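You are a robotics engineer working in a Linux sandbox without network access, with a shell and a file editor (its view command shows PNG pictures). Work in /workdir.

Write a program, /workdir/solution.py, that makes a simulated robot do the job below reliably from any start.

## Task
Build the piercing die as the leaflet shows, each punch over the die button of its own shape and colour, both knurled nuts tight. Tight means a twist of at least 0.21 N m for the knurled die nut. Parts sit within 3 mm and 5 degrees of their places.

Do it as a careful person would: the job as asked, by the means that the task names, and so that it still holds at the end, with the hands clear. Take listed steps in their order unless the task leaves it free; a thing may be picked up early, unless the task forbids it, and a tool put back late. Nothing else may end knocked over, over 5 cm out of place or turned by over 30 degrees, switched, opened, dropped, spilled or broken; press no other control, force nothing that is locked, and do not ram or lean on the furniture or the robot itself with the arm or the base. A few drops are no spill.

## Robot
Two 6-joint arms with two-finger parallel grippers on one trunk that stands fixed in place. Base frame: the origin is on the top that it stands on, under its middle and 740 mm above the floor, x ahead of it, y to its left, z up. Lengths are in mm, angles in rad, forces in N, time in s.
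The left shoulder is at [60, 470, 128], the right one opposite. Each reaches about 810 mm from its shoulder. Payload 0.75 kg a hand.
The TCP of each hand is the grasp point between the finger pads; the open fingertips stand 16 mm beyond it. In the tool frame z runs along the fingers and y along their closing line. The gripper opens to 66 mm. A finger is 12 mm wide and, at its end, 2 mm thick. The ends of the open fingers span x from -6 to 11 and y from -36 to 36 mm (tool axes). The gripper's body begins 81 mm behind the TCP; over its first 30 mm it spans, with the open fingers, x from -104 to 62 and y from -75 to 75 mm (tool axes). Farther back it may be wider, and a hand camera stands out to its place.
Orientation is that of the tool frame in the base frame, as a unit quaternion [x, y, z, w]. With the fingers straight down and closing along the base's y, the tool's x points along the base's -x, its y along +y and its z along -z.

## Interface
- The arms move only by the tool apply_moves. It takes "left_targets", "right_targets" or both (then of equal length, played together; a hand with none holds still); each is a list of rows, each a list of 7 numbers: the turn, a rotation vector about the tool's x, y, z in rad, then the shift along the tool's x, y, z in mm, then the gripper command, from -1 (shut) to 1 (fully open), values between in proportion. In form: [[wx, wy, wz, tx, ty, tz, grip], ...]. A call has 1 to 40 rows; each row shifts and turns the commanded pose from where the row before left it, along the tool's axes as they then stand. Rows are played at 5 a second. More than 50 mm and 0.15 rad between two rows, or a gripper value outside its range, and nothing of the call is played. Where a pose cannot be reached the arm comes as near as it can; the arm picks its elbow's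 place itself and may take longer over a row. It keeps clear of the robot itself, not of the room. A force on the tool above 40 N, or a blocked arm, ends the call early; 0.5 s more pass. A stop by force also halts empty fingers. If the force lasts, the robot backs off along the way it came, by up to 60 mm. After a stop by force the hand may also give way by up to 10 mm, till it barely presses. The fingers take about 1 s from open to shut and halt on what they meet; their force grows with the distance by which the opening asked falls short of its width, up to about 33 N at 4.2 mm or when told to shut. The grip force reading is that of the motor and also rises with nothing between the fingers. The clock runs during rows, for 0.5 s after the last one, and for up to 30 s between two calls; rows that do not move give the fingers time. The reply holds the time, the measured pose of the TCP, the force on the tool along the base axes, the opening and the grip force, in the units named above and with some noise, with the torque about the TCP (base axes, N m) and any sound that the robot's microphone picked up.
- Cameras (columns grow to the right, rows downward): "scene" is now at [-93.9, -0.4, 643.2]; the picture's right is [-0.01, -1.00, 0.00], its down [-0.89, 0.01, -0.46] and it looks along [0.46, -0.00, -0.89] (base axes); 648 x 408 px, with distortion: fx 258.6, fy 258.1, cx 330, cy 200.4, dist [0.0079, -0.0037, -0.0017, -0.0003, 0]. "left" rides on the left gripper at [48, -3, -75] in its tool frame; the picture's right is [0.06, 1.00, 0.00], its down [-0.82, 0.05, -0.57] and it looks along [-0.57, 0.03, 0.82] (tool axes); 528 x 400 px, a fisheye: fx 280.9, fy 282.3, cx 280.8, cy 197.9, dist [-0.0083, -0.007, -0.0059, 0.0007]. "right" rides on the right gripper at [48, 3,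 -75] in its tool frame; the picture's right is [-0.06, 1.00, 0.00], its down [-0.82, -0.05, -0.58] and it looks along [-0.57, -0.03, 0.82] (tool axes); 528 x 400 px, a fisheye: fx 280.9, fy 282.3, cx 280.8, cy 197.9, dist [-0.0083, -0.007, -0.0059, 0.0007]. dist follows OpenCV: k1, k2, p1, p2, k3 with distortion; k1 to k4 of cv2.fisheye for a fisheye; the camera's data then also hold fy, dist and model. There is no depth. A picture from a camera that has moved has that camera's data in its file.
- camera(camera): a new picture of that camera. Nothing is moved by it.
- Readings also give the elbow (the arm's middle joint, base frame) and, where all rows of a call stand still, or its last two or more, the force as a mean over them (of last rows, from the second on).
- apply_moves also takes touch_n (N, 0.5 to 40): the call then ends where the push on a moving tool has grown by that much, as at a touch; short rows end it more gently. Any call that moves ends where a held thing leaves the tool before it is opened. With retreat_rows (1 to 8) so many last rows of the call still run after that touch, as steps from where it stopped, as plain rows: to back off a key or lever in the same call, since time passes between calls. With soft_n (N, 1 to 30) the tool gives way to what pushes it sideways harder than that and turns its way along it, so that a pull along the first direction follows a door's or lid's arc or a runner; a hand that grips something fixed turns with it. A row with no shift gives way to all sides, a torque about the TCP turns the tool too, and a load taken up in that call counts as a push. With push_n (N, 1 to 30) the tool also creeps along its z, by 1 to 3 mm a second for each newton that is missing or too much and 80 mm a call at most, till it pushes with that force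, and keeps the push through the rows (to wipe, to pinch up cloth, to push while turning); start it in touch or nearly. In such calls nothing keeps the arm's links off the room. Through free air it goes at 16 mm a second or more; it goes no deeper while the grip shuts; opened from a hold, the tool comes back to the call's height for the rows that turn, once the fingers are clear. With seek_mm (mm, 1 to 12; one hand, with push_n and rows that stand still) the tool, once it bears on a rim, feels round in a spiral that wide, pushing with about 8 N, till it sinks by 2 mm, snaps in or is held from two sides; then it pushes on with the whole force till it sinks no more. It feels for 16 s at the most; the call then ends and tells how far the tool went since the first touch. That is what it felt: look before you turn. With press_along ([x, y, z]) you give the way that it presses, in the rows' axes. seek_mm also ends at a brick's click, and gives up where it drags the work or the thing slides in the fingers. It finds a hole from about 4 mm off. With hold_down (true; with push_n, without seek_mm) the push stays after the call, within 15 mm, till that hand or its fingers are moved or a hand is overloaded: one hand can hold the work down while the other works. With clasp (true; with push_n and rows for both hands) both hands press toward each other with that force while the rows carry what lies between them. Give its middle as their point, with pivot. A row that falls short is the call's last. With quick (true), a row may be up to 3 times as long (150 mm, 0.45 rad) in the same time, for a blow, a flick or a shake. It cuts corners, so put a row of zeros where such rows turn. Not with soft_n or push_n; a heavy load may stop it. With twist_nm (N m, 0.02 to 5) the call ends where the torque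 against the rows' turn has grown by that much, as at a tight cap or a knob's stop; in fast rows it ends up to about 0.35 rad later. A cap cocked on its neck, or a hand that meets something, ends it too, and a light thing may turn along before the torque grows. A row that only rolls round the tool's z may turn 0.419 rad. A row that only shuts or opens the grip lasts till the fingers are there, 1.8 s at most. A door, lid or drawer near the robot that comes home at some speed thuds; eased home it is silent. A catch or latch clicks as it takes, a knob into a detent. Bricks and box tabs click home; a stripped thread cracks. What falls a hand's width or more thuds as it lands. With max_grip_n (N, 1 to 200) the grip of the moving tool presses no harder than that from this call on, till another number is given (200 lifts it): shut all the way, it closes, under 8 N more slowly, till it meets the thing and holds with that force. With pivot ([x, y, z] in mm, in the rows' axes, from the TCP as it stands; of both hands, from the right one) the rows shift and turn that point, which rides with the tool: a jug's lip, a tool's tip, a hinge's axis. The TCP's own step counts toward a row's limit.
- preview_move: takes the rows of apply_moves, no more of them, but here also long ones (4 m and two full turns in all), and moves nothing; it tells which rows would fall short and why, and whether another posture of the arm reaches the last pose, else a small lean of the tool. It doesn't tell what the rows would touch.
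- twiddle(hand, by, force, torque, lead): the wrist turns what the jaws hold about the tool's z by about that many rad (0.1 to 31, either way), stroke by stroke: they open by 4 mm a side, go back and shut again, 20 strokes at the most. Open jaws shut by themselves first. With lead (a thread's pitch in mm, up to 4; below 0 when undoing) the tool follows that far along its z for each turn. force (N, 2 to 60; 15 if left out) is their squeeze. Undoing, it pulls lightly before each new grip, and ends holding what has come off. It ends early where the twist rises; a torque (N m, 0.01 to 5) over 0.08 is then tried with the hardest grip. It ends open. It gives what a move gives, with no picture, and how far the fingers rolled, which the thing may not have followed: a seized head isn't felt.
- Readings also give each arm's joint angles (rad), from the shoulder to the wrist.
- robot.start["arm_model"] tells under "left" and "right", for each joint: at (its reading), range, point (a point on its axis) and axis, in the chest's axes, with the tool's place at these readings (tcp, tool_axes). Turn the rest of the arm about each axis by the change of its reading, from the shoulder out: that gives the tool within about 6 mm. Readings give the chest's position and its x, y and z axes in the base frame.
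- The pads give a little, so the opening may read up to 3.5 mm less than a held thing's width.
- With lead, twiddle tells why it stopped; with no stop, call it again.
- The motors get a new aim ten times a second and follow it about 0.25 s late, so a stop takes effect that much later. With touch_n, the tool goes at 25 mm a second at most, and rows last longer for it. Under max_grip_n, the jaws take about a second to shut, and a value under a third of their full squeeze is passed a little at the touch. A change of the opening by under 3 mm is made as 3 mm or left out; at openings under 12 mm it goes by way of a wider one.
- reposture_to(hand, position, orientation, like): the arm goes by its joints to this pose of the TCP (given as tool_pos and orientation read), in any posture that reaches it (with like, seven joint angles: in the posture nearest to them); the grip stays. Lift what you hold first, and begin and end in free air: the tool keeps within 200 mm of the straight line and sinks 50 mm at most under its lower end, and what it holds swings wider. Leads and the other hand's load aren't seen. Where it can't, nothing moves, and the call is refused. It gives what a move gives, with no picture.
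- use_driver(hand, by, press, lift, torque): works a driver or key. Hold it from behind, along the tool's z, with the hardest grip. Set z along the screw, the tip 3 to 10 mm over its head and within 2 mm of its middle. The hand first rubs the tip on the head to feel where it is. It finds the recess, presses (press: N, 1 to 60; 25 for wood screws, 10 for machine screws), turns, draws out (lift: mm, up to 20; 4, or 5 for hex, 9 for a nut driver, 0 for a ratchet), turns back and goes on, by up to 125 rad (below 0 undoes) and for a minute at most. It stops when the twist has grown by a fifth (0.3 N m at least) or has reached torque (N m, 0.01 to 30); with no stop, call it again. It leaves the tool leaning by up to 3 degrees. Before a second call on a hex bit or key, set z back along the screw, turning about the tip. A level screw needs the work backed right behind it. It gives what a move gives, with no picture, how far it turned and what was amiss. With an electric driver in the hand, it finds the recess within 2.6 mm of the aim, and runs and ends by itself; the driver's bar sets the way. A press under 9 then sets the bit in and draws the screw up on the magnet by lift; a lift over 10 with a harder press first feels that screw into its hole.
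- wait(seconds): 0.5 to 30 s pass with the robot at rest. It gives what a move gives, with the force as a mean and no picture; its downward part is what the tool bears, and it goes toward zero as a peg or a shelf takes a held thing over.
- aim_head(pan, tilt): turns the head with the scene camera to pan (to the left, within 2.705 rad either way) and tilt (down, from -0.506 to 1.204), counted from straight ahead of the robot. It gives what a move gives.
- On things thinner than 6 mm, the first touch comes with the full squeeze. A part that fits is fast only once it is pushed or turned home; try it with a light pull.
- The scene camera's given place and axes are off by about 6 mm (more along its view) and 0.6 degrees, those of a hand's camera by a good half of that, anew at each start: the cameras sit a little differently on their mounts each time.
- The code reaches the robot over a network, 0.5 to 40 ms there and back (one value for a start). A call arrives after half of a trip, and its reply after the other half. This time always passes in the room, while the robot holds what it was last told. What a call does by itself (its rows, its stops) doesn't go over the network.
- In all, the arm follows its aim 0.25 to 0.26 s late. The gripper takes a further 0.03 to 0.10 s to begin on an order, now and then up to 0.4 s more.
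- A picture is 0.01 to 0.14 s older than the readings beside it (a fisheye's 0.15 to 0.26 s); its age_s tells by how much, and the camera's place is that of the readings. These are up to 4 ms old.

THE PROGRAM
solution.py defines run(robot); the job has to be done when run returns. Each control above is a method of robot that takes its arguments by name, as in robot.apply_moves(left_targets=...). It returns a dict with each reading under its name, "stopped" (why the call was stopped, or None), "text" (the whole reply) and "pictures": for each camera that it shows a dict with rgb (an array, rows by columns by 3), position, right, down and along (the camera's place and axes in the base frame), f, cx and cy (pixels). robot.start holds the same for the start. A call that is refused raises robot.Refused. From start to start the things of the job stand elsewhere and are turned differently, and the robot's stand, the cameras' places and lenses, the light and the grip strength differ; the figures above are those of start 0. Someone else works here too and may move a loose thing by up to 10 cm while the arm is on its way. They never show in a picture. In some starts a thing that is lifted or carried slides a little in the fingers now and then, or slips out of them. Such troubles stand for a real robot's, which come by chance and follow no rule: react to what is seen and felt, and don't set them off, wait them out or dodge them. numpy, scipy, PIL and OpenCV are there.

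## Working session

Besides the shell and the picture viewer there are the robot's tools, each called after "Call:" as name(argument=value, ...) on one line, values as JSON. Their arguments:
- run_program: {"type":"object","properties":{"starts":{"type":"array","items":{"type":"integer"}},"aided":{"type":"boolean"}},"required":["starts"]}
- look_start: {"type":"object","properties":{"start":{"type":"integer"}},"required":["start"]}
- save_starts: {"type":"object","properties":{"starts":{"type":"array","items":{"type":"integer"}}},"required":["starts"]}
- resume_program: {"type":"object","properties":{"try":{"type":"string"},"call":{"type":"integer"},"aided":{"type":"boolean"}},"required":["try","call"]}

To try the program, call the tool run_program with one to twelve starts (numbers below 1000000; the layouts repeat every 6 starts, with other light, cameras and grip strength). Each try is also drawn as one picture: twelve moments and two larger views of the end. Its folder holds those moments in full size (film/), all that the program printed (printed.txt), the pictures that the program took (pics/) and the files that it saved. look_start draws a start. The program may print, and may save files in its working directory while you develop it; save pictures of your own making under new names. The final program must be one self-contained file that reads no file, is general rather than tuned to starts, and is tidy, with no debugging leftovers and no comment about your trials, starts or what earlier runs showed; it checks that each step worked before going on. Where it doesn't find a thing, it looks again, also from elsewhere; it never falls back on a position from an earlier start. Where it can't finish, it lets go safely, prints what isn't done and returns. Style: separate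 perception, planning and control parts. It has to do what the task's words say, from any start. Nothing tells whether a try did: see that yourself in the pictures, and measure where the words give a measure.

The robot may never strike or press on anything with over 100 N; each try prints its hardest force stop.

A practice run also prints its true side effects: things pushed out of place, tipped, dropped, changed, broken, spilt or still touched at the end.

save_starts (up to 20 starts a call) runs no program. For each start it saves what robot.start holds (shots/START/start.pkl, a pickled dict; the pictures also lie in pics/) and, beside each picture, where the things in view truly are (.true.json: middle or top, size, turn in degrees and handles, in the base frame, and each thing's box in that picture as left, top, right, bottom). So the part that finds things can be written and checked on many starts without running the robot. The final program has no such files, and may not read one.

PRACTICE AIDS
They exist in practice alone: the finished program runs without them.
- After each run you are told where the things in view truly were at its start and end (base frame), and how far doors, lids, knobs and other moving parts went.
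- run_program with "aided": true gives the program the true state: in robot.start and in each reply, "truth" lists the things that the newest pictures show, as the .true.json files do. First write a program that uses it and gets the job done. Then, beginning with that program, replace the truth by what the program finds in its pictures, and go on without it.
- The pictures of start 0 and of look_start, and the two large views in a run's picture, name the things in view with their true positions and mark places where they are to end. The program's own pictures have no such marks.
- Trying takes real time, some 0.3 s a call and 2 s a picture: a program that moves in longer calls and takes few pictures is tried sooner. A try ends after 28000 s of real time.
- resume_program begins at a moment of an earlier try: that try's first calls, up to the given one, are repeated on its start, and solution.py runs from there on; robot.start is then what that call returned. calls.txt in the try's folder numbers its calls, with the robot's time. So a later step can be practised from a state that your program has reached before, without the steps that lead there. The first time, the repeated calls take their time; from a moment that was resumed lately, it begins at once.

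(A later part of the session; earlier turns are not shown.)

```bash
cd /workdir && cat src/35_world.py
```

```text
# ==================================================== what is known of the table

STOCK = [seat.kind for seats in STEPS for seat in seats]
RACKED = [PILLAR, PILLAR, *PUNCHES.values()]
POOR_FIT, GOOD_FIT, SURE_FIT = 0.35, 0.45, 0.5


def kept_level(old, new, point):
    """The old pose, slid and turned on its support until a point of the thing is in line with the new pose's."""
    start, end = carry(old, point), carry(new, point)
    return planar(*end[:2], heading(new @ invert(old))) @ shift(*-start[:2]) @ old


class Thing:
    """A part, and what is known of its place.  A lost one keeps the pose where it was last known to be."""

    def __init__(self, kind, pose, lost=False):
        self.kind, self.pose, self.lost = kind, pose, lost
        self.seat = None
        self.tight = False
        self.seen_by = None
        self.shunned = []

    def lose(self, why):
        """Count the thing as lost; returns the setback to raise."""
        self.lost, self.seat, self.seen_by = True, None, None
        return Setback(f'the {self.kind.name} {why}')

    @property
    def body(self):
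        return Body(self.kind.shape, self.pose)

    @property
    def middle(self):
        return carry(self.pose, self.kind.shape.middle)

    @property
    def upright(self):
        return tilt(self.pose) < 0.3


class World:
    """The die, the rack and the parts.  The die, as the head first saw it, is the reference for all."""

    def __init__(self, shoulders):
        self.robot = Body(robot_shape(shoulders), np.eye(4))
        self.die = self.rack = None
        self.things = []
        self.table_top = None
        self.pin_scores = np.zeros(2)

    def bodies(self, *without):
        fixed = [self.robot, Body(BASE.shape, self.die), Body(RACK.shape, self.rack)] if self.things else [self.robot]
        return fixed + [thing.body for thing in self.things if thing not in without and not thing.lost]

    def near(self, pose, *without):
        return [body for body in self.bodies(*without)[1:] if distance(body.pose, pose) < 190]

    def vacant(self, seats):
        return [seat for seat in seats if not any(thing.seat is seat for thing in self.things)]

    def loose(self, kind):
        return [thing for thing in self.things if thing.kind is kind and not thing.seat]

    def slack_nuts(self):
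        return [thing for thing in self.things if thing.kind is NUT and thing.seat and not thing.tight]

    def undone(self):
        unfitted = [f'fitting the {seat.kind.name}' for seats in STEPS for seat in self.vacant(seats)]
        return unfitted + ['tightening the nut'] * (STOCK.count(NUT) - sum(thing.tight for thing in self.things))

    def has_entered(self, thing, seat):
        """Whether a thing is so far into a seat that it need not be taken up again."""
        x, y, z = (thing.pose - self.die @ seat.place)[:3, 3]
        return thing.upright and np.hypot(x, y) < 4 and z < seat.release + 3

    def berth(self, thing):
        """The rack's socket or the die's seat that a thing is in or over, as a Seat in the base frame; or None."""
        berths = [seat._replace(place=self.die @ seat.place) for seats in STEPS for seat in self.vacant(seats)]
        berths += [Seat(kind, self.rack @ socket, RACK.shape.height - socket[2, 3])
                   for kind, socket in product(RACKED, RACK_SOCKETS)]
        return next((berth for berth in berths if berth.kind is thing.kind and thing.upright
                     and np.linalg.norm((berth.place - thing.pose)[:2, 3]) < 14), None)

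    def depth_of(self, thing):
        """How far a thing has to be drawn straight up before it is free."""
        berth = self.berth(thing)
        return max(0.0, berth.place[2, 3] + berth.entry - thing.pose[2, 3]) if berth else 0.0

    def survey(self, view):
        """Find everything in a picture from the head; a part that does not show counts as lost."""
        survey = Survey(view, [self.robot])
        finds = survey.share_out([BASE]) + survey.share_out([RACK, STRIPPER, PLATE, SHOE])
        places = {find.kind.name: find.pose for find in finds}
        if BASE.name not in places or RACK.name not in places:
            raise Setback('the die and the rack are not both in view')
        self.die, self.rack = places[BASE.name], places[RACK.name]
        finds += survey.rack_contents(self.rack, RACKED)
        finds += survey.share_out([SPRING, SPRING, NUT, NUT, *BUTTONS.values()])
        self.table_top = survey.table_top([find.pose for find in finds])
        self.things = [Thing(kind, self.die, lost=True) for kind in STOCK]
        for find in finds:
            for thing in [thing for thing in self.things if thing.lost and thing.kind is find.kind][:1]:
                thing.pose, thing.lost = find.pose, False

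    def search(self, view, thing):
        """Where in a view a lost thing might stand or lie on the table, the likeliest first."""
        finds = Survey(view, self.bodies()).candidates(thing.kind, [np.eye(4), *thing.kind.falls], 2)
        trace('search', thing.kind.name, *(f'{carry(f.pose, f.kind.shape.middle).round()} t{tilt(f.pose) / DEG:.0f} m{f.merit:.2f} q{f.quality:.2f};' for f in finds[:4]))  #dev
        if finds: trace_fit('search ' + thing.kind.name, view, thing.kind.shape, thing.pose, Fit(finds[0].pose, finds[0].quality, 0, 0, 0), self.near(finds[0].pose))  #dev
        return finds

    def search_berth(self, view, thing):
        """Whether a lost thing shows in the berth that it was last at; if so, it is lost no more."""
        berth = self.berth(thing)
        if berth:
            place = planar(*berth.place[:2, 3], heading(thing.pose), berth.place[2, 3])
            fits = [locate(view, thing.kind.shape, shift(z=depth) @ place, spread(1, 3, 0.03, 0.03), self.near(place))
                    for depth in np.arange(0, berth.entry + 8, 8)]
            fit = max(fits, key=lambda fit: fit.quality)
            trace_fit('berth ' + thing.kind.name, view, thing.kind.shape, place, fit, self.near(place))  #dev
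            if fit.quality > SURE_FIT and fit.count > 20:
                thing.pose, thing.lost = shift(z=max(0, (fit.pose - place)[2, 3])) @ place, False
        return not thing.lost

    def recognise(self, view, thing):
        """Whether a lost thing shows clearly in a close view; if so, it is lost no more."""
        if not self.search_berth(view, thing):
            for find in [find for find in self.search(view, thing) if distance(find.pose, view.pose) < 330][:1]:
                if find.quality > SURE_FIT and find.merit > 0.2:
                    thing.pose, thing.lost = find.pose, False
        return not thing.lost

    def sight_die(self, arm, picture):
        """Teach an arm where it truly is, from a picture that shows the die."""
        view, tool = arm.view(picture), arm.pose
        others = self.near(self.die)[1:]
        fit = locate(view, BASE.shape, self.die, arm.calibration.doubt(arm.joints, self.die), others)
        trace_fit('die', view, BASE.shape, self.die, fit, others)  #dev
        if fit.quality < GOOD_FIT or fit.count < 40:
            return None
        arm.calibration.learn(arm.joints, self.die @ invert(fit.pose) @ tool, self.die, fit.information)
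        arm.carry_load()
        return fit

    def weigh_pins(self, view):
        """Gather evidence on which of the die's long sides the pins are."""
        for k, die in enumerate((self.die, self.die @ turn(z=np.pi))):
            fit = align(view, BASE.shape, die, die, die, spread(0.3, 0.3, 0.001, 0.001), reaches=(2,))
            self.pin_scores[k] += np.sum(fit.scores.get('pin', 0))

    def orient_die(self):
        trace('pins', self.pin_scores)  #dev
        if self.pin_scores[1] > self.pin_scores[0]:
            self.die, self.pin_scores = self.die @ turn(z=np.pi), self.pin_scores[::-1]

    def examine(self, arm, picture, thing):
        """Find a resting thing near where it is believed to be; returns its pose as the arm reckons it, or None."""
        kind, view, pivot = thing.kind, arm.view(picture), frame(position=thing.middle)
        size = np.ptp(carry(thing.pose, kind.shape.corners), axis=0)[:2].max()
        may_turn = bool(kind.closings) if abs(thing.pose[2, 2]) > 0.9 else True
        spins = [0.0]
        if thing.seen_by == arm.side:
            doubt = spread(1.5, 0, 0, min(0.04, 2 / size) * may_turn)
        else:
            doubt = spread(5, 0, 0, min(0.12, 8 / size) * may_turn)
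            if kind.closings and thing.upright:
                spins = {1: [0.0, np.pi], 4: [0.0, -np.pi / 6, np.pi / 6]}.get(kind.turns, spins)
        covariance, others = doubt + arm.calibration.doubt(arm.joints, pivot), self.near(thing.pose, thing)
        fits = [locate(view, kind.shape, thing.pose @ turn(z=spin), covariance, others, pivot) for spin in spins]
        fit = max(fits, key=lambda fit: fit.quality + label_score(fit, 'pin', 'round', 'cross'))
        trace_fit(kind.name, view, kind.shape, thing.pose, fit, others)  #dev
        if fit.quality < GOOD_FIT:
            return None
        thing.pose, thing.seen_by = kept_level(thing.pose, fit.pose, kind.shape.middle), arm.side
        return fit.pose

    def examine_load(self, arm, picture, fresh=False):
        """Find how the held thing sits in the fingers; returns whether it shows there.

        One picture tells depth poorly, so the simplest account that fits is taken: the thing
        has stayed, or slid straight down, or also swung about the closing line, or also turned.
        """
        thing, view, tool = arm.load, arm.view(picture), arm.pose
        kind, others = thing.kind, self.near(thing.pose, thing)
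        pads = carry(tool, (TIP_X, 0, TIP_Z - 4))
        pivot = planar(*pads[:2], heading(tool), pads[2])

        def account(across, down, swing, yaw=0.008 if kind.closings else 0.001):
            deviations = np.array([across, 0.5, down, 0.002, swing, yaw])
            return locate(view, kind.shape, thing.pose, np.diag(deviations ** 2), others, pivot)

        fits = [account(0.8 if fresh else 0.03, 0.01, 0.001), account(0.01, 3, 0.001), account(0.15, 3, 0.06)]
        if kind.turns and not kind.closings and thing.upright and not fresh:
            fits.append(account(0.15, 1.5, 0.03, 0.15))
        if max(fit.quality for fit in fits) < SURE_FIT:
            fits.append(account(3, 5, 0.2))
        fit = next(fit for fit in fits if fit.quality > max(fit.quality for fit in fits) - 0.09)
        trace('  load', ['stayed', 'SLID', 'SWUNG', 'WIDE', 'WIDE'][[f is fit for f in fits].index(True)], [round(f.quality, 2) for f in fits], (to_twist(invert(pivot) @ fit.pose @ invert(thing.pose) @ pivot) / (1, 1, 1, DEG, DEG, DEG)).round(1))  #dev
        trace_fit('held ' + kind.name, view, kind.shape, thing.pose, fit, others)  #dev
        if fit.quality > POOR_FIT:
            arm.held = invert(tool) @ fit.pose
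            arm.carry_load()
        return fit.quality > POOR_FIT

    def is_home(self, view, thing):
        """Whether a thing shows at its pose, and not clearly better higher up or askew."""
        kind, others = thing.kind, self.near(self.die, thing)
        home, free = (locate(view, kind.shape, thing.pose, spread(0.6, up, lean, 0.03 * bool(kind.turns)), others)
                      for up, lean in ((0.3, 0.003), (4, 0.03)))
        trace_fit('seated ' + kind.name, view, kind.shape, thing.pose, home, others)  #dev
        trace_fit('free ' + kind.name, view, kind.shape, thing.pose, free, others)  #dev
        astray = (free.pose - thing.pose)[2, 3] > 3 or tilt(free.pose) > 4 * DEG
        return free.quality > POOR_FIT and (not astray or home.quality > free.quality - 0.12)

    def play(self, view, seat):
        """How far the parts that guide a seat's part lie from their places, as a motion of the seat."""
        leading = PILLAR if seat.kind in (SPRING, PLATE) else PLATE
        guides = [thing for thing in self.things if thing.seat and thing.kind is leading
                  and (seat.kind is not SPRING or distance(thing.seat.place, seat.place) < 40)]
        twists = []
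        for guide in guides:
            doubt = spread(0.2, 0.05, 0.008, 0) if leading is PILLAR else spread(0.8, 0.1, 0.001, 0.005)
            place = self.die @ guide.seat.place
            fit = locate(view, leading.shape, place, doubt, self.near(self.die, guide))
            trace_fit('guide ' + leading.name, view, leading.shape, place, fit, self.near(self.die, guide))  #dev
            found = kept_level(place, fit.pose, (0, 0, leading.shape.height))
            if fit.quality > GOOD_FIT and distance(found, place) < 2.3:
                guide.pose = guide.pose @ from_twist(to_twist(invert(guide.pose) @ found) * fit.count / (fit.count + 40))
            twists.append([*(guide.pose - place)[:3, 3], 0, 0, heading(guide.pose @ invert(place)) * (leading is PLATE)])
        return about(frame(position=self.die[:3, 3]), np.mean(twists, 0)) if twists else np.eye(4)
```

```bash
cd /workdir && cat src/40_planning.py
```

```text
# ================================================================= planning

OPEN_GAP = 66.0
DOWN = turn(y=np.pi)
FINGER_SECTIONS = np.array([(16, -1.6, 8.4, 0, 2.5), (-22, -16, 16.5, 3.7, 19), (-38, -22, 20, 5.3, 23),
                            (-46, -27, 33, 5.5, 27), (-70, -27, 33, 5.5, 27)])
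HAND_BOXES = [((-33, 33), (-76, 76), (-115, -70)), ((-38, 38), (-40, 40), (-235, -115)),
              ((38, 66), (-14, 14), (-100, -68)), ((-104, -33), (-30, 30), (-125, -81))]
TRANSIT_MARGIN, TRANSIT_HEADROOM, TRANSIT_FLOOR = 14, 22, 55


def hand_at(place, lean=0.0):
    """The tool's pose with its fingertips at place, pointing down and leaning about their closing line."""
    return place @ DOWN @ turn(y=lean) @ shift(-TIP_X, 0, -TIP_Z)


def looking_at(point, reach, yaw, lean=0.0):
    """The tool's pose that shows a point from that far off, in the part of the picture free of fingers."""
    axes = planar(0, 0, yaw) @ DOWN @ turn(y=lean)
    return shift(*point) @ axes @ shift(reach * np.sin(0.3) - 48, 0, 75 - reach * np.cos(0.3))


def between(start, end, stride=25.0, swing=0.12):
    """Evenly spaced poses from just after start to end."""
    vector = vector_of(start[:3, :3].T @ end[:3, :3])
    count = int(max(1, np.ceil(distance(start, end) / stride), np.ceil(np.linalg.norm(vector) / swing)))
    return [frame(start[:3, :3] @ rotation_of(vector * share), start[:3, 3] + share * (end - start)[:3, 3])
            for share in np.arange(1, count + 1) / count]


def box_points(spans, spacing):
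    axes = [np.linspace(low, high, int(np.ceil((high - low) / spacing)) + 1) for low, high in spans]
    points = np.stack(np.meshgrid(*axes, indexing='ij'), -1).reshape(-1, 3)
    return points[((points == points.min(0)) | (points == points.max(0))).any(1)]


@lru_cache(maxsize=64)
def hand_points(gap):
    """Points on the outside of the hand, in the tool's frame."""
    points = [box_points(spans, 12) for spans in HAND_BOXES]
    for z in np.arange(16, -70, -4.0):
        x0, x1, y0, y1 = (np.interp(-z, -FINGER_SECTIONS[:, 0], column) for column in FINGER_SECTIONS.T[1:])
        for side in SIDES:
            points.append(box_points(((x0, x1), (y0 + gap / 2, y1 + gap / 2), (z, z)), 6) * (1, side, 1))
    return np.vstack(points)


def load_points(kind, held):
    """Points on the outside of a held part, in the tool's frame."""
    return carry(held, np.vstack([kind.shape.fixed_edges.points[::3], kind.shape.corners]))


def pole_gap(points):
    """How near some points come to the head's pole, which leans back."""
    ahead = points[:, 0] - 24 + 0.12 * np.maximum(points[:, 2] - 80, 0)
    return np.hypot(np.maximum(ahead, 0), np.maximum(np.abs(points[:, 1]) - 23, 0)).min()


class Chart:
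    """How high things stand above each spot of the table."""

    FINE = 2

    def __init__(self, bodies):
        self.heights = np.zeros(np.multiply(GRID.shape[:2], self.FINE), np.uint8)
        solids = [carry(pose, solid.corners) for shape, pose in bodies for solid in shape.solids]
        for corners in sorted(solids, key=lambda corners: corners[:, 2].max()):
            if corners[:, 2].max() < 255:
                paint(self.heights, cells(corners)[:, ::-1] * self.FINE, round(corners[:, 2].max()))
        self._grown = {}

    def shortfall(self, points, margin):
        """By how much some points would have to rise to clear all that lies within margin of them."""
        if margin not in self._grown:
            self._grown[margin] = cv2.dilate(self.heights, disc(round(margin / CELL * self.FINE)))
        at = np.clip(np.round(cells(points) * self.FINE).astype(int), 0, np.subtract(self.heights.shape, 1))
        return float((self._grown[margin][at[:, 0], at[:, 1]] - points[:, 2]).max())

    def lift(self, pose, points):
        """How far to raise the tool from pose for it to travel freely, also over parts that have been moved."""
        points = carry(pose, points)
        return max(0.0, self.shortfall(points, TRANSIT_MARGIN) + TRANSIT_HEADROOM, TRANSIT_FLOOR - points[:, 2].min())


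def posture(calibration, target, spare=0.1):
    """The joints that put the tool at target with so much of their ranges to spare, or None."""
    kinematics = calibration.kinematics
    if kinematics.stretch(target) > 0.985:
        return None
    joints = calibration.solve(target, kinematics.seed(target))
    if joints is None or np.abs(joints[3]) > 1.3 or joints[4] < 0.2:
        return None
    return joints if (joints > kinematics.limits[:, 0] + spare).all() and (joints < kinematics.limits[:, 1] - spare).all() else None


def drawn_in(calibration, pose, stretch=0.96):
    """The pose, moved toward the shoulder until the arm needs no more than that share of its length."""
    kinematics = calibration.kinematics
    inward = (kinematics.shoulder - pose[:3, 3]) * (1, 1, 0)
    for _ in range(30):
        if kinematics.stretch(pose) > stretch:
            pose = shift(*(0.015 * inward)) @ pose
    return pose


def swing(calibration, postures):
    """The tool's poses as the joints go evenly through some postures."""
    poses = []
    for start, end in zip(postures, postures[1:]):
        count = int(np.ceil(np.abs((end - start) / (0.055, 0.06, 0.07, 0.1, 0.1, 0.11)).max() + 1e-6))
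        poses += [calibration.pose(start + (end - start) * k / count) for k in range(1, count + 1)]
    return poses


def routes(calibration, start, target, chart, points):
    """Ways for the tool from start to target: straight up, across by the joints, straight down."""
    clear = [shift(z=chart.lift(pose, points)) @ pose for pose in (start, target)]
    room = min(25, min(pole_gap(carry(pose, points)) for pose in (start, target)) - 2)
    for detour, (rise, stretch) in product((0, 70, 140), ((0, 0.985), (25, 0.96), (55, 0.96), (95, 0.96), (25, 0.85),
                                                         (70, 0.85), (70, 0.75), (130, 0.8))):
        top = max(pose[2, 3] for pose in clear) + rise
        raised = [drawn_in(calibration, shift(x=detour * (pose[0, 3] < 150), z=top - pose[2, 3] if rise else 0) @ pose, stretch)
                  for pose in clear]
        postures = [posture(calibration, pose, spare) for pose, spare in zip(raised, (0, 0.1))]
        if any(joints is None for joints in postures):
            continue
        across = between(clear[0], raised[0]) + swing(calibration, postures) + between(raised[1], clear[1])
        swept = [carry(pose, points) for pose in across]
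        if all(chart.shortfall(at, TRANSIT_MARGIN - 3) < 6 - TRANSIT_HEADROOM and pole_gap(at) > room for at in swept):
            poses = [start, *between(start, clear[0], 15), *across, *between(clear[1], target, 15)]
            yield [pose for before, pose in zip(poses, poses[1:]) if not np.allclose(before, pose, atol=2e-3)] or [target]


# A leg carries a part to goal; hold is the tool's pose in the part's frame.
Leg = namedtuple('Leg', 'side hold goal final cost')
BEARINGS = 24
LEANS = np.array([0, *(side * lean for lean in (10, 20, 30, 40, 50, 90, 130, 140) for side in SIDES)]) * DEG
RELAY_COST = 7.0
HOVER = 70


def grip_opening(kind):
    return kind.width + 12


def hold_of(kind, bearing, lean, tips):
    """The tool's pose in a part's frame.  Fingers that lean take it higher up and reach past its axis."""
    aslant = abs(np.sin(lean))
    place = planar(0, 0, bearing * 2 * np.pi / BEARINGS, tips + 4 * aslant + 3 * max(0, -np.cos(lean)))
    return hand_at(place, lean) @ shift(z=4 * aslant ** 4)


class Planner:
    """Chooses arm and grasp for a part, and a stop on the table if no single grasp will do."""

    def __init__(self, calibrations, kind, others, table_top):
        self.calibrations, self.kind, self.table_top = calibrations, kind, table_top
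        self.chart = Chart(others)
        self.hand = hand_points(grip_opening(kind))
        self.frontier = GRID[table_top][:, 0].max() + 20
        bearings = range(0, BEARINGS, BEARINGS // kind.closings if kind.closings else 1)
        self.holds = {grasp: hold_of(kind, *grasp) for grasp in product(bearings, LEANS, kind.tips)}

    def cost(self, side, pose, hold):
        """How awkward it is for an arm to hold the part like that at pose; inf if it can't."""
        calibration, tool = self.calibrations[side], pose @ hold
        slant = np.arccos(np.clip(-tool[2, 2], -1, 1))
        if slant > 53 * DEG or abs(tool[2, 1]) > 0.1 or calibration.kinematics.stretch(tool) > 0.975:
            return np.inf
        points = carry(tool, self.hand)
        gap = pole_gap(points)
        column = np.linalg.norm(points[:, :2] - calibration.kinematics.points[0, :2], axis=1).min()
        if gap < 12 or self.chart.shortfall(points, 1.5) > -1:
            return np.inf
        loaded = np.vstack([self.hand, load_points(self.kind, invert(hold))])
        clear = shift(z=self.chart.lift(tool, loaded)) @ tool
        if posture(calibration, clear) is None:
            return np.inf
        joints = posture(calibration, tool)
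        if joints is None:
            return np.inf
        pivots = calibration.kinematics.chain(joints)[1]
        gap = min(gap, pole_gap(np.linspace(pivots[2], pivots[4], 12)) - 30)
        tight = sum(cost for margin, cost in ((4, 3), (7, 1), (12, 0.4)) if self.chart.shortfall(points, margin) > 0)
        sideways = np.hypot(*(carry(invert(pose), carry(tool, (48, 0, -75)))[:2]))
        return (tight + (slant / (20 * DEG)) ** 2 + (max(0, calibration.kinematics.stretch(clear) - 0.86) / 0.06) ** 2
                + (max(0, 35 - gap) / 12) ** 2 + (max(0, 45 - sideways) / 12) ** 2 + 0.03 * joints[5] ** 2
                + (max(0, 115 - column) / 15) ** 2 + 2 * joints[3] ** 2
                + (max(0, points[:, 0].max() - self.frontier) / 25) ** 2)

    def table(self, pose, steepest=np.pi):
        """The cost of every grasp on the part at pose."""
        costs = {(side, bearing, lean, tips): 0.5 * self.kind.tips.index(tips) + self.cost(side, pose, hold)
                 for side, ((bearing, lean, tips), hold) in product(self.calibrations, self.holds.items())
                 if abs(lean) <= steepest}
        return {grasp: cost for grasp, cost in costs.items() if np.isfinite(cost)}

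    def legs(self, takes, goal, puts, final):
        """All legs that join a way of taking the part with a way of putting it at goal, the best first."""
        period = BEARINGS // self.kind.turns if self.kind.turns else 1
        best = {}
        for (side, bearing, *rest), cost in puts.items():
            key = (side, bearing % period, *rest)
            best[key] = min(best.get(key, (np.inf, 0)), (cost, bearing))
        legs = []
        for (side, bearing, *rest), cost in takes.items():
            if (side, bearing % period, *rest) in best:
                more, ending = best[(side, bearing % period, *rest)]
                spin = turn(z=(ending - bearing) * 2 * np.pi / BEARINGS)
                legs.append(Leg(side, self.holds[(bearing, *rest)], goal @ spin, final, cost + more))
        return sorted(legs, key=lambda leg: leg.cost)

    def spots(self, yaws, count, rest=np.eye(4)):
        """Free places on the table, in easy reach of both arms, where the part could be put."""
        footprint = load_points(self.kind, rest) * (1, 1, 0)
        spots = []
        for x, y, yaw in product(range(90, 360, 15), range(-300, 301, 15), yaws):
            spot = planar(x, y, yaw)
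            points = carry(spot, footprint)
            rows, columns = np.round(cells(points)).astype(int).T
            if self.chart.shortfall(points, 12) <= 0 and self.table_top[rows, columns].mean() > 0.9:
                reach = max(distance(spot, frame(position=calibration.kinematics.shoulder))
                            for calibration in self.calibrations.values())
                crowding = sum(30 for margin in (20, 30) if self.chart.shortfall(points, margin) > 0)
                spots.append((reach + crowding + max(0, 120 - pole_gap(points)), spot))
        chosen = []
        for _, spot in sorted(spots, key=lambda pair: pair[0]):
            if len(chosen) < count and all(distance(spot, other) > 50 or abs(heading(invert(other) @ spot)) > 0.3
                                           for other in chosen):
                chosen.append(spot)
        return [spot @ rest for spot in chosen]

    def resting_places(self, side, hold):
        """Where an arm can put down the part that it holds: standing if that can be done, else lying."""
        places = []
        for rest in [np.eye(4), *self.kind.falls[:1]]:
            spots = self.spots(np.arange(12) * np.pi / 6, 60, rest)
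            if rest[2, 2] < 0.9:
                spots = [spot @ turn(z=heading(hold) + half) for spot in spots for half in (0, np.pi)]
            costs = [self.cost(side, spot, hold) for spot in spots]
            places += [spots[k] for k in np.argsort(costs)[:3] if np.isfinite(costs[k])]
        return places

    def way_to(self, leg, pose, start, rise):
        """A way from start down to the part, if there is one and it leads on to the leg's goal; else None."""
        calibration = self.calibrations[leg.side]
        loaded = np.vstack([hand_points(round(self.kind.width)), load_points(self.kind, invert(leg.hold))])
        hover = drawn_in(calibration, shift(z=HOVER) @ pose @ leg.hold, 0.975)
        there, onward = (next(routes(calibration, first, last, self.chart, points), None) for first, last, points in (
            (start, hover, hand_points(66)), (hover, shift(z=rise) @ leg.goal @ leg.hold, loaded)))
        return there + between(hover, pose @ leg.hold) if there and onward else None

    def choose(self, pose, goal, passable, shunned=()):
        """The best leg that is passable and unlike the shunned ones, or None."""
        def like(leg, others):
            return sum(leg.side == other.side and leg.final == other.final
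                       and np.linalg.norm(to_twist(invert(leg.hold) @ other.hold)[3:]) < 0.2 for other in others)
        barred = []
        for leg in sorted(self.plan(pose, goal), key=lambda leg: leg.cost + 0.75 * like(leg, shunned) ** 2):
            if len(barred) < 16 and not like(leg, barred):
                if passable(leg):
                    return leg
                barred.append(leg)
        return None

    def plan(self, pose, goal):
        """First legs for getting the part from pose to goal, the best first."""
        legs = self.legs(self.table(pose, 0), goal, self.table(goal, 0), True)
        if legs and legs[0].cost < 0.7:
            return legs
        takes, puts = self.table(pose), self.table(goal, 0 if self.kind is NUT else np.pi)
        legs = self.legs(takes, goal, puts, True)
        relay = RELAY_COST * (2 if self.kind.shape.height > 2 * self.kind.width else 1)
        first, last = heading(pose), heading(goal)
        yaws = [first + share * wrap(last - first) for share in (0.5, 0.25, 0.75)] if self.kind.long else [last]
        for spot in self.spots(yaws, 3) if not legs or legs[0].cost > relay - 2 else ():
            stops = self.table(spot)
            for onward in self.legs(stops, goal, puts, True)[:1]:
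                legs += [leg._replace(cost=leg.cost + relay + onward.cost) for leg in self.legs(takes, spot, stops, False)]
        if tilt(pose) > 0.3 and len(legs) < 3:
            legs += self.turnings(takes, self.kind.falls[0] if pose[2, 2] < -0.9 else pose)
        return sorted(legs, key=lambda leg: leg.cost)

    def turnings(self, takes, lying):
        """Legs that lay a fallen part where and how it can be stood up from."""
        legs = []
        for spot in self.spots(np.arange(6) * np.pi / 3, 12, shift(*-lying[:2, 3]) @ lying):
            for onward in sorted(self.table(spot, 1).values())[:1]:
                legs += [leg._replace(cost=leg.cost + 4 * RELAY_COST + onward)
                         for leg in self.legs(takes, spot, self.table(spot), False)]
        return legs
```

```bash
cd /workdir && cat src/50_control.py
```

```text
# ================================================================== control

SUBSETS = np.array(list(product((False, True), repeat=6)))
SHOULDER, ELBOW, ROLL, LIGHT_JOINTS = 1, 2, 5, [0, 4, 5]
STIFFNESS = np.array([150, 250, 300, 100, 100, 15])  # N m per rad


class Arm:
    """One arm with its gripper and its camera; its moves make up for sag and friction."""

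    def __init__(self, robot, side):
        self.robot, self.side = robot, side
        self.kinematics = Kinematics(robot.start, side)
        self.calibration = Calibration(self.kinematics)
        self.friction = Friction()
        self.opening = OPEN_GAP
        self.load = self.held = None
        self._read(robot.start)
        self._aim_at_reading()
        self.mount = invert(self.command) @ View.stated_pose(robot.start['pictures'][side])

    def _read(self, reply):
        side = self.side
        self.reply = reply
        self.reading = frame(quaternion_rotation(reply[side + '_orientation']), reply[side + '_tool_pos'])
        self.joints = self.kinematics.reconcile(self.reading, np.array(reply[side + '_joint angles'])[JOINTS])
        self.gap = reply[side + '_finger_gap']
        self.carry_load()

    def carry_load(self):
        if self.load:
            self.load.pose = self.pose @ self.held

    def _aim_at_reading(self):
        self.aim = self.joints.copy()
        self.command = self.kinematics.pose(self.aim)

    @property
    def pose(self):
        return self.calibration.pose(self.joints)

    def _rows(self, aims, stride=45.0, swing=0.14):
        rows, command = [], self.command
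        for aim in aims:
            for step in between(command, self.kinematics.pose(aim), stride, swing):
                twist = np.round(to_twist(invert(command) @ step), 9)
                rows.append([*twist[3:].tolist(), *twist[:3].tolist(), 2 * self.opening / OPEN_GAP - 1])
                command = step
        return rows

    def _play(self, aims, **options):
        """Send the joints through some aims; returns why the robot stopped early, if it did."""
        rows, stop = self._rows(aims), None
        self.aim, self.command = aims[-1], self.kinematics.pose(aims[-1])
        while rows and not stop:
            try:
                self._read(self.robot.apply_moves(**{self.side + '_targets': rows[:40]}, **options))
                stop = self.reply['stopped'] or ('out of reach' if 'short by' in self.reply['text'] else None)
            except self.robot.Refused as refusal:
                stop = str(refusal)
            rows = rows[40:]
        if stop:
            trace('lost aim', tell(self.reply))  #dev
            self.rebase()
        if self.load and not self.holds(self.load.kind.width):
            raise self.drop_load().lose('has slipped out of the fingers')
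        return stop

    def drop_load(self):
        """Count the hand as empty; returns what it held."""
        thing, self.load, self.calibration.payload = self.load, None, 0.0
        return thing

    def rebase(self):
        """After a stop the robot has changed the command by itself: agree on it anew."""
        self._aim_at_reading()
        try:
            self._read(self.robot.reposture_to(
                hand=self.side, position=self.command[:3, 3].tolist(), like=self.reply[self.side + '_joint angles'],
                orientation=rotation_quaternion(self.command[:3, :3])))
            trace('rebase', tell(self.reply), show(invert(self.command) @ self.reading))  #dev
        except self.robot.Refused:
            self._aim_at_reading()

    def _postures(self, poses):
        postures = [self.joints]
        for pose in poses:
            postures.append(self.calibration.solve(pose, postures[-1]))
            if postures[-1] is None:
                raise Setback('a pose is out of reach')
        return postures[1:]

    def can_follow(self, poses, margin=0.0):
        """Ask the robot whether it would get through these poses, with a margin to itself at the last."""
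        last = poses[-1]
        towards = [(post - last[:3, 3]) * (1, 1, 0) for post in (self.kinematics.points[0], np.zeros(3))]
        probes = [shift(*(margin * (way / np.linalg.norm(way) - UP))) @ last for way in towards] if margin else []
        try:
            postures = self._postures(poses + probes)
            sampled = postures[len(poses) - 1::-(len(poses) // 36 + 1)][::-1] + postures[len(poses):]
            rows = self._rows(sampled, 1000, 3)
            return 'every row is in reach' in self.robot.preview_move(**{self.side + '_targets': rows})['text']
        except (Setback, self.robot.Refused):
            return False

    def _drive(self, postures, learn=True):
        aims, aim, last = [], self.aim, self.joints
        for wanted in postures:
            steps = np.where(np.abs(wanted - last) > 0.0006, wanted - last, 0)
            lead = self.friction.lead(self.calibration.burden(wanted), np.sign(steps))
            aim, last = np.where(steps, wanted + lead, aim), np.where(steps, wanted, last)
            aims.append(aim)
        before = self.joints
        stop = self._play(aims + aims[-1:] * (2 if len(aims) > 1 else 1))
        if stop:
            raise Setback(f'the {self.side} arm was stopped: {stop}')
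        if learn:
            stuck = (self.joints - before) * np.sign(steps) < 0.0006 if len(postures) == 1 else np.zeros(6, bool)
            self.friction.learn(self.calibration.burden(self.joints), np.sign(steps), self.aim - self.joints, stuck)

    def follow(self, poses):
        """Go through the poses, starting and ending gently."""
        postures = [self.joints, *self._postures(poses)]
        count = len(poses)
        stations = [0.3, *range(1, count), count - 0.45, count - 0.15, count]
        self._drive([np.array([np.interp(at, range(count + 1), column) for column in zip(*postures)]) for at in stations])

    def move(self, target, stride=15.0):
        self.follow(between(self.pose, target, stride))

    def height(self, point):
        return carry(self.pose, point)[2]

    def _motion(self, point):
        return self.calibration.motion(self.joints, frame(position=carry(self.pose, point)))

    def _best_steps(self, target, point, tolerance, subsets, scatter):
        """A step toward target by those joints whose help outweighs their scatter."""
        wanted = self._postures([target])[0] - self.joints
        motion = self._motion(point) / np.array(tolerance)[:, None]
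        miss, noise = motion @ wanted, (np.linalg.norm(motion, axis=0) * scatter) ** 2
        options = []
        for subset in subsets:
            steps = np.zeros(6)
            steps[subset] = np.linalg.lstsq(motion[:, subset], miss, rcond=None)[0]
            options.append((np.sum((miss - motion @ steps) ** 2) + 0.6 * noise[subset].sum(), steps))
        return min(options, key=lambda option: option[0])[1]

    def _step(self, steps):
        worthwhile = np.abs(steps).max() > 0.0006
        if worthwhile:
            self._drive([self.joints + steps])
        return worthwhile

    def settle(self, target, point, tolerance, tries=1):
        """Close in on target; point is the spot, in the tool's frame, that the tolerance is for."""
        for _ in range(tries):
            if not self._step(self._best_steps(target, point, tolerance, SUBSETS, Friction.SCATTER)):
                return

    def _eased(self, shoulder=0.0):
        """The command under which all joints stay put; shoulder is how near that one is to giving way downward."""
        directions = np.where(np.arange(6) == SHOULDER, shoulder, 0)
        return self.joints + self.friction.lead(self.calibration.burden(self.joints), directions)

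    def line_up(self, target, point, tolerance, tries):
        """Trim the light joints until the shoulder alone would lower the tool onto target.

        They move in coarse, uneven steps, so the joints that do the same job take turns.
        """
        subsets, others = SUBSETS[SUBSETS[:, SHOULDER] & ~SUBSETS[:, ELBOW]], np.arange(6) != SHOULDER
        self._play([self._eased(0.6)])
        for count in range(tries):
            scatter = Friction.SCATTER * ((0.45, 0, 1, 1.2, 0.75, 1) if count % 3 == 1 else (1, 0, 1, 0.8, 0.75, 1))
            steps = self._best_steps(target, point, tolerance, subsets, scatter) * others
            trace_arm(self, f'  trim {(steps * 1e3).round()}', target, point)  #dev
            if not self._step(steps):
                break
        self._play([self._eased(0.6)])

    def sink(self, point, height, push):
        """Lower a point in the tool's frame by the shoulder alone; returns False if so many newtons are not enough."""
        lever = -self._motion(point)[2, SHOULDER]
        for _ in range(14):
            left, sliding = self.height(point) - height, self._eased(1)[SHOULDER]
            room = sliding + push * lever / 1000 / STIFFNESS[SHOULDER] - self.aim[SHOULDER]
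            if left < 0.7 or room < 0.001:
                break
            aim = self.aim.copy()
            aim[SHOULDER] = max(aim[SHOULDER], sliding - 0.005)
            aim[SHOULDER] += min(min(left, 2.5) / lever, room)
            if self._play([aim, aim]):
                break
        return self.height(point) - height < 0.7

    def rub(self, point, radius, wiggle):
        """Go once round a circle with the light joints, turning to and fro by wiggle; the push stays as it is."""
        middle, motion = self.aim, self._motion(point)[np.ix_([0, 1, 5], LIGHT_JOINTS)]
        angles = np.linspace(0, 2.5 * np.pi, 16)
        swings = np.zeros((len(angles) + 2, 6))
        swings[1:-1, LIGHT_JOINTS] = np.linalg.solve(
            motion, [radius * np.cos(angles), radius * np.sin(angles), wiggle * np.sin(2.4 * angles)]).T
        bands = self.friction.values[:, 2] * np.sign(np.diff(swings, axis=0))
        self._play([*(middle + swings[1:] + bands), middle])

    def glide(self, target, point, tolerance, stride, push):
        """Go straight up or down to target in short steps; returns False if a push of so many newtons is not enough."""
        def ahead():
            return carry(target, point)[2] - self.height(point)
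        sense, stalls, friction = np.sign(ahead()), 0, self.friction.state()
        for _ in range(int(abs(ahead())) + 12):
            left, force = ahead(), min(push, 4.0 * (stalls - 1))
            if sense * left < 0.8:
                return True
            step = sense * np.clip(abs(left), 2, stride)
            if force > 0:
                self.friction.restore(friction)
                self.press(target, point, -sense * force)
            else:
                self.settle(shift(z=step - left) @ target, point, tolerance)
            trace_arm(self, f'glide {force}', target, point)  #dev
            if sense * (left - ahead()) > max(0.9, 0.25 * abs(step)):
                stalls, friction = 0, self.friction.state()
            elif force >= push:
                break
            else:
                stalls += 1
        self.friction.restore(friction)
        return False

    def _pressing(self, target, point, force):
        """The command that bears straight down on a point in the tool's frame, keeping it over target."""
        level = shift(z=self.height(point) - carry(target, point)[2]) @ target
        levers = self.kinematics.levers(self.joints, point)
        directions = np.sign(levers * force) * (np.abs(levers) > 0.1)
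        lead = self.friction.lead(self.calibration.burden(self.joints), directions)
        return self._postures([level])[0] + lead + levers * force / STIFFNESS

    def press(self, target, point, force):
        aim = self._pressing(target, point, force)
        self._play([(self.aim + aim) / 2, aim, aim, aim])

    def relax(self):
        """Take the strain off the joints without moving them."""
        self._play([self._eased()])

    @property
    def rolled(self):
        """How far the hand is rolled clockwise, seen from behind."""
        return self.kinematics.sense * self.joints[ROLL]

    def roll(self, angle, point, **options):
        """Turn the hand clockwise, seen from behind, round a point in its frame; the push stays as it is.

        Returns why the robot stopped early, if it did.
        """
        angles, centring = np.linspace(0, angle, int(abs(angle) / 0.135) + 2)[1:], LIGHT_JOINTS[:2]
        orbit = np.array([carry(self.pose @ turn(z=part), point) for part in angles]) - carry(self.pose, point)
        swings = np.zeros((len(angles), 6))
        swings[:, centring] = np.linalg.solve(self._motion(point)[:2, centring], -orbit[:, :2].T).T
        swings[:, ROLL] = self.kinematics.sense * angles
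        return self._play(self.aim + swings, **options)

    def roll_room(self, sense):
        """How far the hand can roll clockwise (sense 1) or back (-1), with a margin to the robot itself."""
        inward = -self.pose[:3, 3] * (1, 1, 0)
        start, points, poses = shift(*(8 * inward / np.linalg.norm(inward))) @ self.pose, hand_points(round(self.gap)), []
        for angle in np.arange(0.15, 2.6 - sense * self.rolled, 0.15):
            if pole_gap(carry(start @ turn(z=sense * angle), points)) < 8:
                break
            poses.append(start @ turn(z=sense * angle))
        while poses and not self.can_follow(poses):
            del poses[-2:]
        return 0.15 * len(poses)

    @property
    def twist(self):
        """The torque, in N m, with which the hand turns clockwise."""
        return float(np.dot(self.reply[self.side + '_wrist_torque'], -self.pose[:3, 2]))

    def grip(self, opening):
        if min(opening, OPEN_GAP) != self.opening:
            self.opening = min(opening, OPEN_GAP)
            self._play([self.aim] * 3)

    def holds(self, width):
        return abs(self.gap + 1 - width) < 3.5

    def picture(self):
        return self.robot.camera(camera=self.side)['pictures'][self.side]

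    def view(self, picture=None):
        tool = self.pose
        return View(picture or self.picture(), tool @ self.mount, [Body(finger_shape(round(self.gap)), tool)])
```

```bash
cd /workdir && cat src/55_skills.py
```

```text
TIPS = (TIP_X, 0, TIP_Z)
PAD_OVERHANG = 1.2
RUBS = (1.5, 3, 4.5, 6)
# Where a part is landed, try by try, from where its seat is seen to be.
LANDINGS = [(0, 0)] * 3 + polygon(2.6, 5)[[0, 2, 4, 1, 3]].tolist()
# The twist is read from the motor, so it includes the wrist's own friction.
FIRM_TWIST = 0.37
# Where each arm first looks at the die from: sideways offset, distance, yaw and lean of the hand.
FIRST_LOOKS = ((0, 210, -45, 0), (0, 170, 0, 0), (30, 170, -90, 0), (40, 170, -90, -15),
               (0, 170, -135, 0), (0, 170, -45, 15), (-20, 165, -90, 0))


class Worker(Arm):
    """An arm that finds its way over the table, and takes and fits parts."""

    def __init__(self, robot, side):
        super().__init__(robot, side)
        self.sign = 1 if side == 'left' else -1
        self.world = self.hold = None
        self.parked = False

    # ------------------------------------------------------------ getting about

    def outline(self, swing=0.0):
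        """Points on the hand and its load, which may swing so far about the closing line."""
        points = [hand_points(round(self.gap))]
        for angle in {-swing, 0, swing} if self.load else ():
            points.append(load_points(self.load.kind, about(shift(*TIPS), (0, 0, 0, 0, angle, 0)) @ self.held))
        return np.vstack(points)

    def reach(self, target):
        """Go to target over all that is in the way; returns False, without moving, if there is no way."""
        chart = Chart(self.world.bodies(self.load))
        for swing in (0.5, 0.25, 0.0) if self.load else (0.0,):
            for route in islice(routes(self.calibration, self.pose, target, chart, self.outline(swing)), 8):
                if self.can_follow(route):
                    self.parked = False
                    self.calibration.new_visit()
                    self.follow(route)
                    return True
        return False

    def travel(self, target):
        if not self.reach(target):
            raise Setback(f'the {self.side} arm finds no way')

    def park(self):
        if not self.parked:
            self.travel(planar(300, 380 * self.sign, 0, 260) @ DOWN)
            self.parked = True

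    def withdraw(self):
        start = self.pose
        self.move(shift(z=8) @ start, 4)
        self.move(drawn_in(self.calibration, shift(z=40) @ start, 0.985))

    # ------------------------------------------------------------------ looking

    def peer_at(self, point, reach, yaw, lean=0):
        """Bring the camera to look at a point; yaw and lean are in degrees.  Returns whether it could."""
        target = drawn_in(self.calibration, looking_at(point, reach, self.sign * yaw * DEG, lean * DEG))
        points = carry(target, self.outline())
        target = shift(z=max(0, Chart(self.world.bodies()).shortfall(points, TRANSIT_MARGIN) + 12)) @ target
        return posture(self.calibration, target) is not None and pole_gap(points) > 15 and self.reach(target)

    def get_bearings(self):
        """Learn how the camera sits on the hand and how the arm errs, by looking at the die from all round."""
        world, sights = self.world, 0
        self.calibration = Calibration(self.kinematics, world.die)
        for aside, reach, yaw, lean in FIRST_LOOKS:
            if self.peer_at(carry(world.die, (0, 0, BASE_TOP)) + (0, aside * self.sign, 0), reach, yaw, lean):
                if not sights:
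                    self.measure_mount()
                picture = self.picture()
                if world.sight_die(self, picture):
                    sights += 1
                    world.weigh_pins(self.view(picture))
        if sights < 3:
            raise Setback(f'the {self.side} camera does not find the die')
        world.orient_die()

    def measure_mount(self):
        pictures = []
        for opening in (40, 20, OPEN_GAP):
            self.grip(opening)
            pictures.append((self.picture(), self.gap))
        self.mount = find_mount(pictures, self.mount)

    def look_round(self):
        """A new view, with the arm's bearings renewed if the die is in it."""
        picture = self.picture()
        self.world.sight_die(self, picture)
        return self.view(picture)

    def look_at(self, thing):
        pose = self.world.examine(self, self.picture(), thing)
        if pose is None:
            raise thing.lose('is not where it was')
        return pose

    def look_over(self, thing, hold, height):
        """Hover above a grasp and look at the thing."""
        target = drawn_in(self.calibration, shift(z=height) @ thing.pose @ hold, 0.975)
        if distance(self.pose, target) < 60 and np.linalg.norm(to_twist(invert(self.pose) @ target)[3:]) < 0.15:
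            self.move(target)
        else:
            self.travel(target)
        self.grip(grip_opening(thing.kind))
        return self.look_at(thing)

    # ------------------------------------------------------- taking and leaving

    @property
    def foot(self):
        """The middle of the load's underside, in the tool's frame."""
        return self.held[:3, 3]

    def bearing(self, pose):
        """The tool's pose that brings the load to pose."""
        return pose @ invert(self.held)

    def planner(self):
        return Planner({self.side: self.calibration}, self.load.kind, self.world.bodies(self.load), self.world.table_top)

    def close_on(self, thing):
        self.relax()
        self.grip(0)
        trace('gap', self.gap)  #dev
        if not self.holds(thing.kind.width):
            self.grip(grip_opening(thing.kind))
            raise thing.lose('is not between the fingers')

    def take(self, thing, hold):
        """Close on a thing that has just been looked at, and lift it clear."""
        kind = thing.kind
        grasp = self.look_over(thing, hold, 24) @ hold
        self.settle(shift(z=24) @ grasp, TIPS, (1.2, 1.2, 4, 0.03, 0.03, 0.03), 2)
        self.move(shift(z=3) @ grasp, 6)
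        grasp = self.look_at(thing) @ hold
        self.settle(grasp, TIPS, (0.8, 0.8, 0.8, 0.02, 0.02, 0.015), 4)
        trace_arm(self, 'grasp', grasp, TIPS)  #dev
        strayed = to_twist(shift(*np.negative(TIPS)) @ invert(self.pose) @ grasp @ shift(*TIPS))
        self.close_on(thing)
        self.load, self.hold, self.calibration.payload = thing, hold, kind.mass
        self.held = about(shift(*TIPS), strayed * (1, 0, 1, 0, 1, not kind.closings)) @ invert(hold)
        self.carry_load()
        self.world.examine_load(self, self.picture(), fresh=True)
        self.draw_out(15)

    def draw_out(self, more):
        """Draw the load straight up until it is free, and so much more."""
        start, depth = self.pose, self.world.depth_of(self.load)
        if depth > 2 and not self.glide(shift(z=depth + 3) @ start, self.foot, (0.5, 0.5, 1.5, 0.012, 0.012, 0.012), 7, 24):
            raise Setback(f'the {self.load.kind.name} does not come out')
        self.move(shift(z=depth + more) @ start)

    def let_go(self):
        """Open the fingers a little, if they are closed on something."""
        self.relax()
        self.drop_load()
        if self.gap > self.opening + 3:
            self.grip(self.gap + 12.5)

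    def set_down(self, goal):
        """Put the load on the table."""
        thing = self.load
        self.travel(self.bearing(shift(z=25) @ goal))
        self.world.examine_load(self, self.picture())
        self.move(self.bearing(shift(z=5) @ goal), 6)
        self.settle(self.bearing(shift(z=4) @ goal), self.foot, (2, 2, 2, 0.008, 0.008, 0.03), 3)
        self.glide(self.bearing(shift(z=-2.5) @ goal), self.foot, (2, 2, 1, 0.01, 0.01, 0.03), 2.5, 2)
        trace_arm(self, 'set down', self.bearing(goal), self.foot)  #dev
        self.let_go()
        thing.pose, thing.seen_by = goal, None
        self.withdraw()

    def get_clear(self):
        """After a setback: leave the load on a free spot, or else on whatever is under it, and back away."""
        with suppress(Setback):
            if self.load:
                self.draw_out(10)
                for place in self.planner().resting_places(self.side, invert(self.held)):
                    with suppress(Setback):
                        if self.load:
                            self.set_down(place)
        with suppress(Setback):
            if self.load:
                lowest = carry(self.load.pose, self.load.kind.shape.corners)[:, 2].min()
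                self.glide(shift(z=-lowest) @ self.pose, self.foot, (2, 2, 1, 0.02, 0.02, 0.03), 6, 2)
        if self.load:
            self.load.lose('was left')
        with suppress(Setback):
            self.let_go()
        with suppress(Setback):
            self.withdraw()

    # ------------------------------------------------------------------ fitting

    def grasp_serves(self, seat, goal):
        """Whether the load can still be fitted as it now sits in the fingers."""
        slid = to_twist(self.hold @ self.held)
        if np.linalg.norm(slid[:3]) < 3 and np.linalg.norm(slid[3:]) < 4 * DEG:
            return True
        if seat.kind is NUT and tilt(self.bearing(goal) @ DOWN) > 8 * DEG:
            return False
        return np.isfinite(self.planner().cost(self.side, shift(z=seat.release + 1.5) @ goal, invert(self.held)))

    def take_aim(self, seat, goal):
        """Look at the die and the load; returns the goal, moved along with the parts that guide it."""
        picture = self.picture()
        self.world.examine_load(self, picture)
        if not self.grasp_serves(seat, goal):
            raise Setback(f'the {seat.kind.name} has slid too far in the fingers')
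        self.world.sight_die(self, picture)
        return self.world.play(self.view(picture), seat) @ goal

    def approach(self, seat, goal):
        """Carry the load to some way above its seat; returns the goal as seen from there."""
        above = shift(z=seat.entry + 22) @ goal
        if not seat.kind.long:
            self.travel(self.bearing(above))
            return self.take_aim(seat, goal)
        across = self.world.die[:3, 1] * np.sign(self.world.die[0, 1])
        self.travel(self.bearing(shift(*(45 * across)) @ above))
        aim = self.take_aim(seat, goal)
        self.move(self.bearing(shift(*(45 * across)) @ above))
        self.move(self.bearing(shift(z=seat.entry + 22) @ aim))
        return aim

    def poise(self, seat, goal, aim):
        """Hold the load level, a little above its seat; returns the goal as seen from there."""
        lean = 0.012 if seat.kind.long else 0.02
        for _ in range(4):
            target = self.bearing(shift(z=seat.entry + 7) @ aim)
            self.move(target, 6)
            self.settle(target, self.foot, (1.5, 1.5, 2.5, lean / 2, lean / 2, 0.015), 3)
            aim = self.take_aim(seat, goal)
            off = to_twist(invert(shift(z=seat.entry + 7) @ aim) @ self.load.pose)
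            if np.abs(off / (3, 3, 3.5, lean, lean, 0.04)).max() < 1:
                break
        return aim

    def land(self, seat, aim):
        """Bring the load down on the mouth of its seat with a light push; returns whether it went in."""
        rim, long = shift(z=seat.entry) @ aim, seat.kind.long
        tolerance = (0.35, 0.35, 0.5, *[0.015 if long else 0.025] * 2, 0.004 if long else 0.012)
        self.line_up(self.bearing(rim), self.foot, tolerance, 3)
        self.sink(self.foot, rim[2, 3] + 3.2, 4)
        self.line_up(self.bearing(rim), self.foot, tolerance, 16)
        trace_arm(self, 'lined', self.bearing(rim), self.foot)  #dev
        return self.sink_in(seat, aim)

    def sink_in(self, seat, aim):
        rim, bite = aim[2, 3] + seat.entry, 4.2 if seat.release else 6
        self.sink(self.foot, rim - bite, 5)
        trace_arm(self, 'sunk', self.bearing(shift(z=seat.entry) @ aim), self.foot)  #dev
        return self.height(self.foot) < rim - (1.8 if seat.kind is NUT else 0.68 * bite)

    def jiggle(self, kind, radius):
        self.rub(self.foot, radius, radius * (0.003 if kind.long else 0.02) * bool(kind.turns))
        trace('rubbed', radius)  #dev

    def feel_for(self, seat, aim, radii):
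        """Rub the load round on the mouth of its seat; returns whether it went in."""
        for radius in radii:
            self.jiggle(seat.kind, radius)
            if self.sink_in(seat, aim):
                return True
        return False

    def lower(self, seat, aim):
        """Guide the load down its seat, jiggling it where it hangs; returns whether it is seen to be far enough."""
        found = np.clip(to_twist(invert(aim) @ self.load.pose), -1.5, 1.5)
        goal = self.bearing(shift(z=seat.release or -2) @ aim @ from_twist(found * (0.5, 0.5, 0, 0, 0, 0.5)))
        for radius in RUBS[1:]:
            self.glide(goal, self.foot, (0.6, 0.6, 1, 0.012, 0.012, 0.005 if seat.kind.long else 0.012), 6, 8)
            trace_arm(self, 'down', self.bearing(aim), self.foot)  #dev
            if not seat.release + 3 < self.height(self.foot) - aim[2, 3] < seat.entry - 8:
                break
            self.jiggle(seat.kind, radius)
        self.relax()
        picture = self.picture()
        self.world.examine_load(self, picture)
        self.world.sight_die(self, picture)
        trace('HOME?', show(invert(aim) @ self.load.pose))  #dev
        return (self.load.pose - aim)[2, 3] < seat.release + 4 and tilt(self.load.pose) < 6 * DEG

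    def catch_thread(self):
        """Give a nut on its stud a part turn; less of one if it sits askew in the fingers and would wobble."""
        self.roll(min(self.roll_room(1), 0.05 / max(tilt(self.held @ DOWN), 0.03)), self.foot)
        trace_nut(self, 'caught')  #dev
        return True

    def insert(self, seat, goal):
        """Put the load into its seat, looking anew after each miss, and let go; returns where it went."""
        aim = self.approach(seat, goal)
        for attempt, aside in enumerate(LANDINGS):
            aim = self.poise(seat, goal, aim)
            radii = RUBS[:1 if seat.kind.tall else 2 + attempt]
            if self.land(seat, shift(*aside) @ aim) or self.feel_for(seat, aim, radii):
                if self.catch_thread() if seat.kind is NUT else self.lower(seat, aim):
                    self.let_go()
                    return aim
            trace('MISS', attempt)  #dev
            self.draw_out(6)
        raise Setback(f'the {seat.kind.name} does not go in')

    def press_home(self, goal):
        """Press a button down with both fingertips, one on each side of its hole; returns whether it is home."""
        axes = frame(self.pose[:3, :3])
        corner = np.add(TIPS, (np.clip(-60 * axes[2, 0], -4, 4), 0, PAD_OVERHANG))
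        on_top = shift(*carry(goal, (0, 0, 20))) @ axes @ shift(*-corner)
        home = carry(on_top, corner)[2]
        self.move(shift(z=15) @ on_top, 5)
        self.grip(17.5)
        self.line_up(shift(z=5) @ on_top, corner, (0.7, 0.7, 1, 0.05, 0.05, 0.05), 6)
        self.sink(corner, home, 5)
        for force in (10, 16, 21, 25, 29, 33):
            self.press(on_top, corner, force)
            trace_arm(self, f'home {force}', on_top, corner)  #dev
            proud = self.height(corner) - home
            if proud < (0.4 if force < 29 else 1.5):
                break
        self.relax()
        return proud < 2.2

    def wrench(self, room):
        """Turn on in small steps, by no more than room; returns whether the twist gets to be that of a tight nut."""
        twists = []
        for _ in range(int(min(room, 0.5) / 0.025)):
            self.roll(0.025, TIPS)
            trace_nut(self, 'wrench')  #dev
            twists.append(self.twist)
            if twists[-1] > FIRM_TWIST + 0.14 or sum(twist > FIRM_TWIST for twist in twists) > 5:
                return True
        return False

    def tighten(self, nut):
        """Run a nut down its stud, stroke by stroke, until it stands firm."""
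        home = self.world.play(self.look_round(), nut.seat) @ self.world.die @ nut.seat.place

        def round_nut(rise=0.0):
            return hand_at(planar(*home[:2, 3], heading(self.pose), home[2, 3] + 10 + rise))

        self.grip(grip_opening(NUT))
        self.settle(round_nut(24), TIPS, (1.2, 1.2, 4, 0.02, 0.02, 0.03), 2)
        self.move(round_nut(2), 6)
        first, last = self.rolled - self.roll_room(-1), self.rolled + self.roll_room(1)
        trace('stroke', first, last)  #dev
        for _ in range(int(min(100 / (last - first + 0.1), 60))):
            self.roll(first - self.rolled, TIPS)
            self.settle(round_nut(), TIPS, (0.7, 0.7, 1.2, 0.02, 0.02, 0.03), 5)
            trace_arm(self, 'round nut', round_nut(), TIPS)  #dev
            self.close_on(nut)
            self.sink(TIPS, self.height(TIPS) - 2, 3)
            trace_nut(self, 'gripped')  #dev
            self.roll(last - self.rolled, TIPS, twist_nm=0.33)
            trace_nut(self, 'turned', True)  #dev
            firm = self.wrench(last - self.rolled)
            trace_nut(self, 'wrenched', True)  #dev
            if not self.holds(NUT.width):
                raise Setback('the fingers have slipped off the nut')
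            self.let_go()
            if firm:
                nut.pose = home
                return self.withdraw()
        raise Setback('the nut does not get tight')
```

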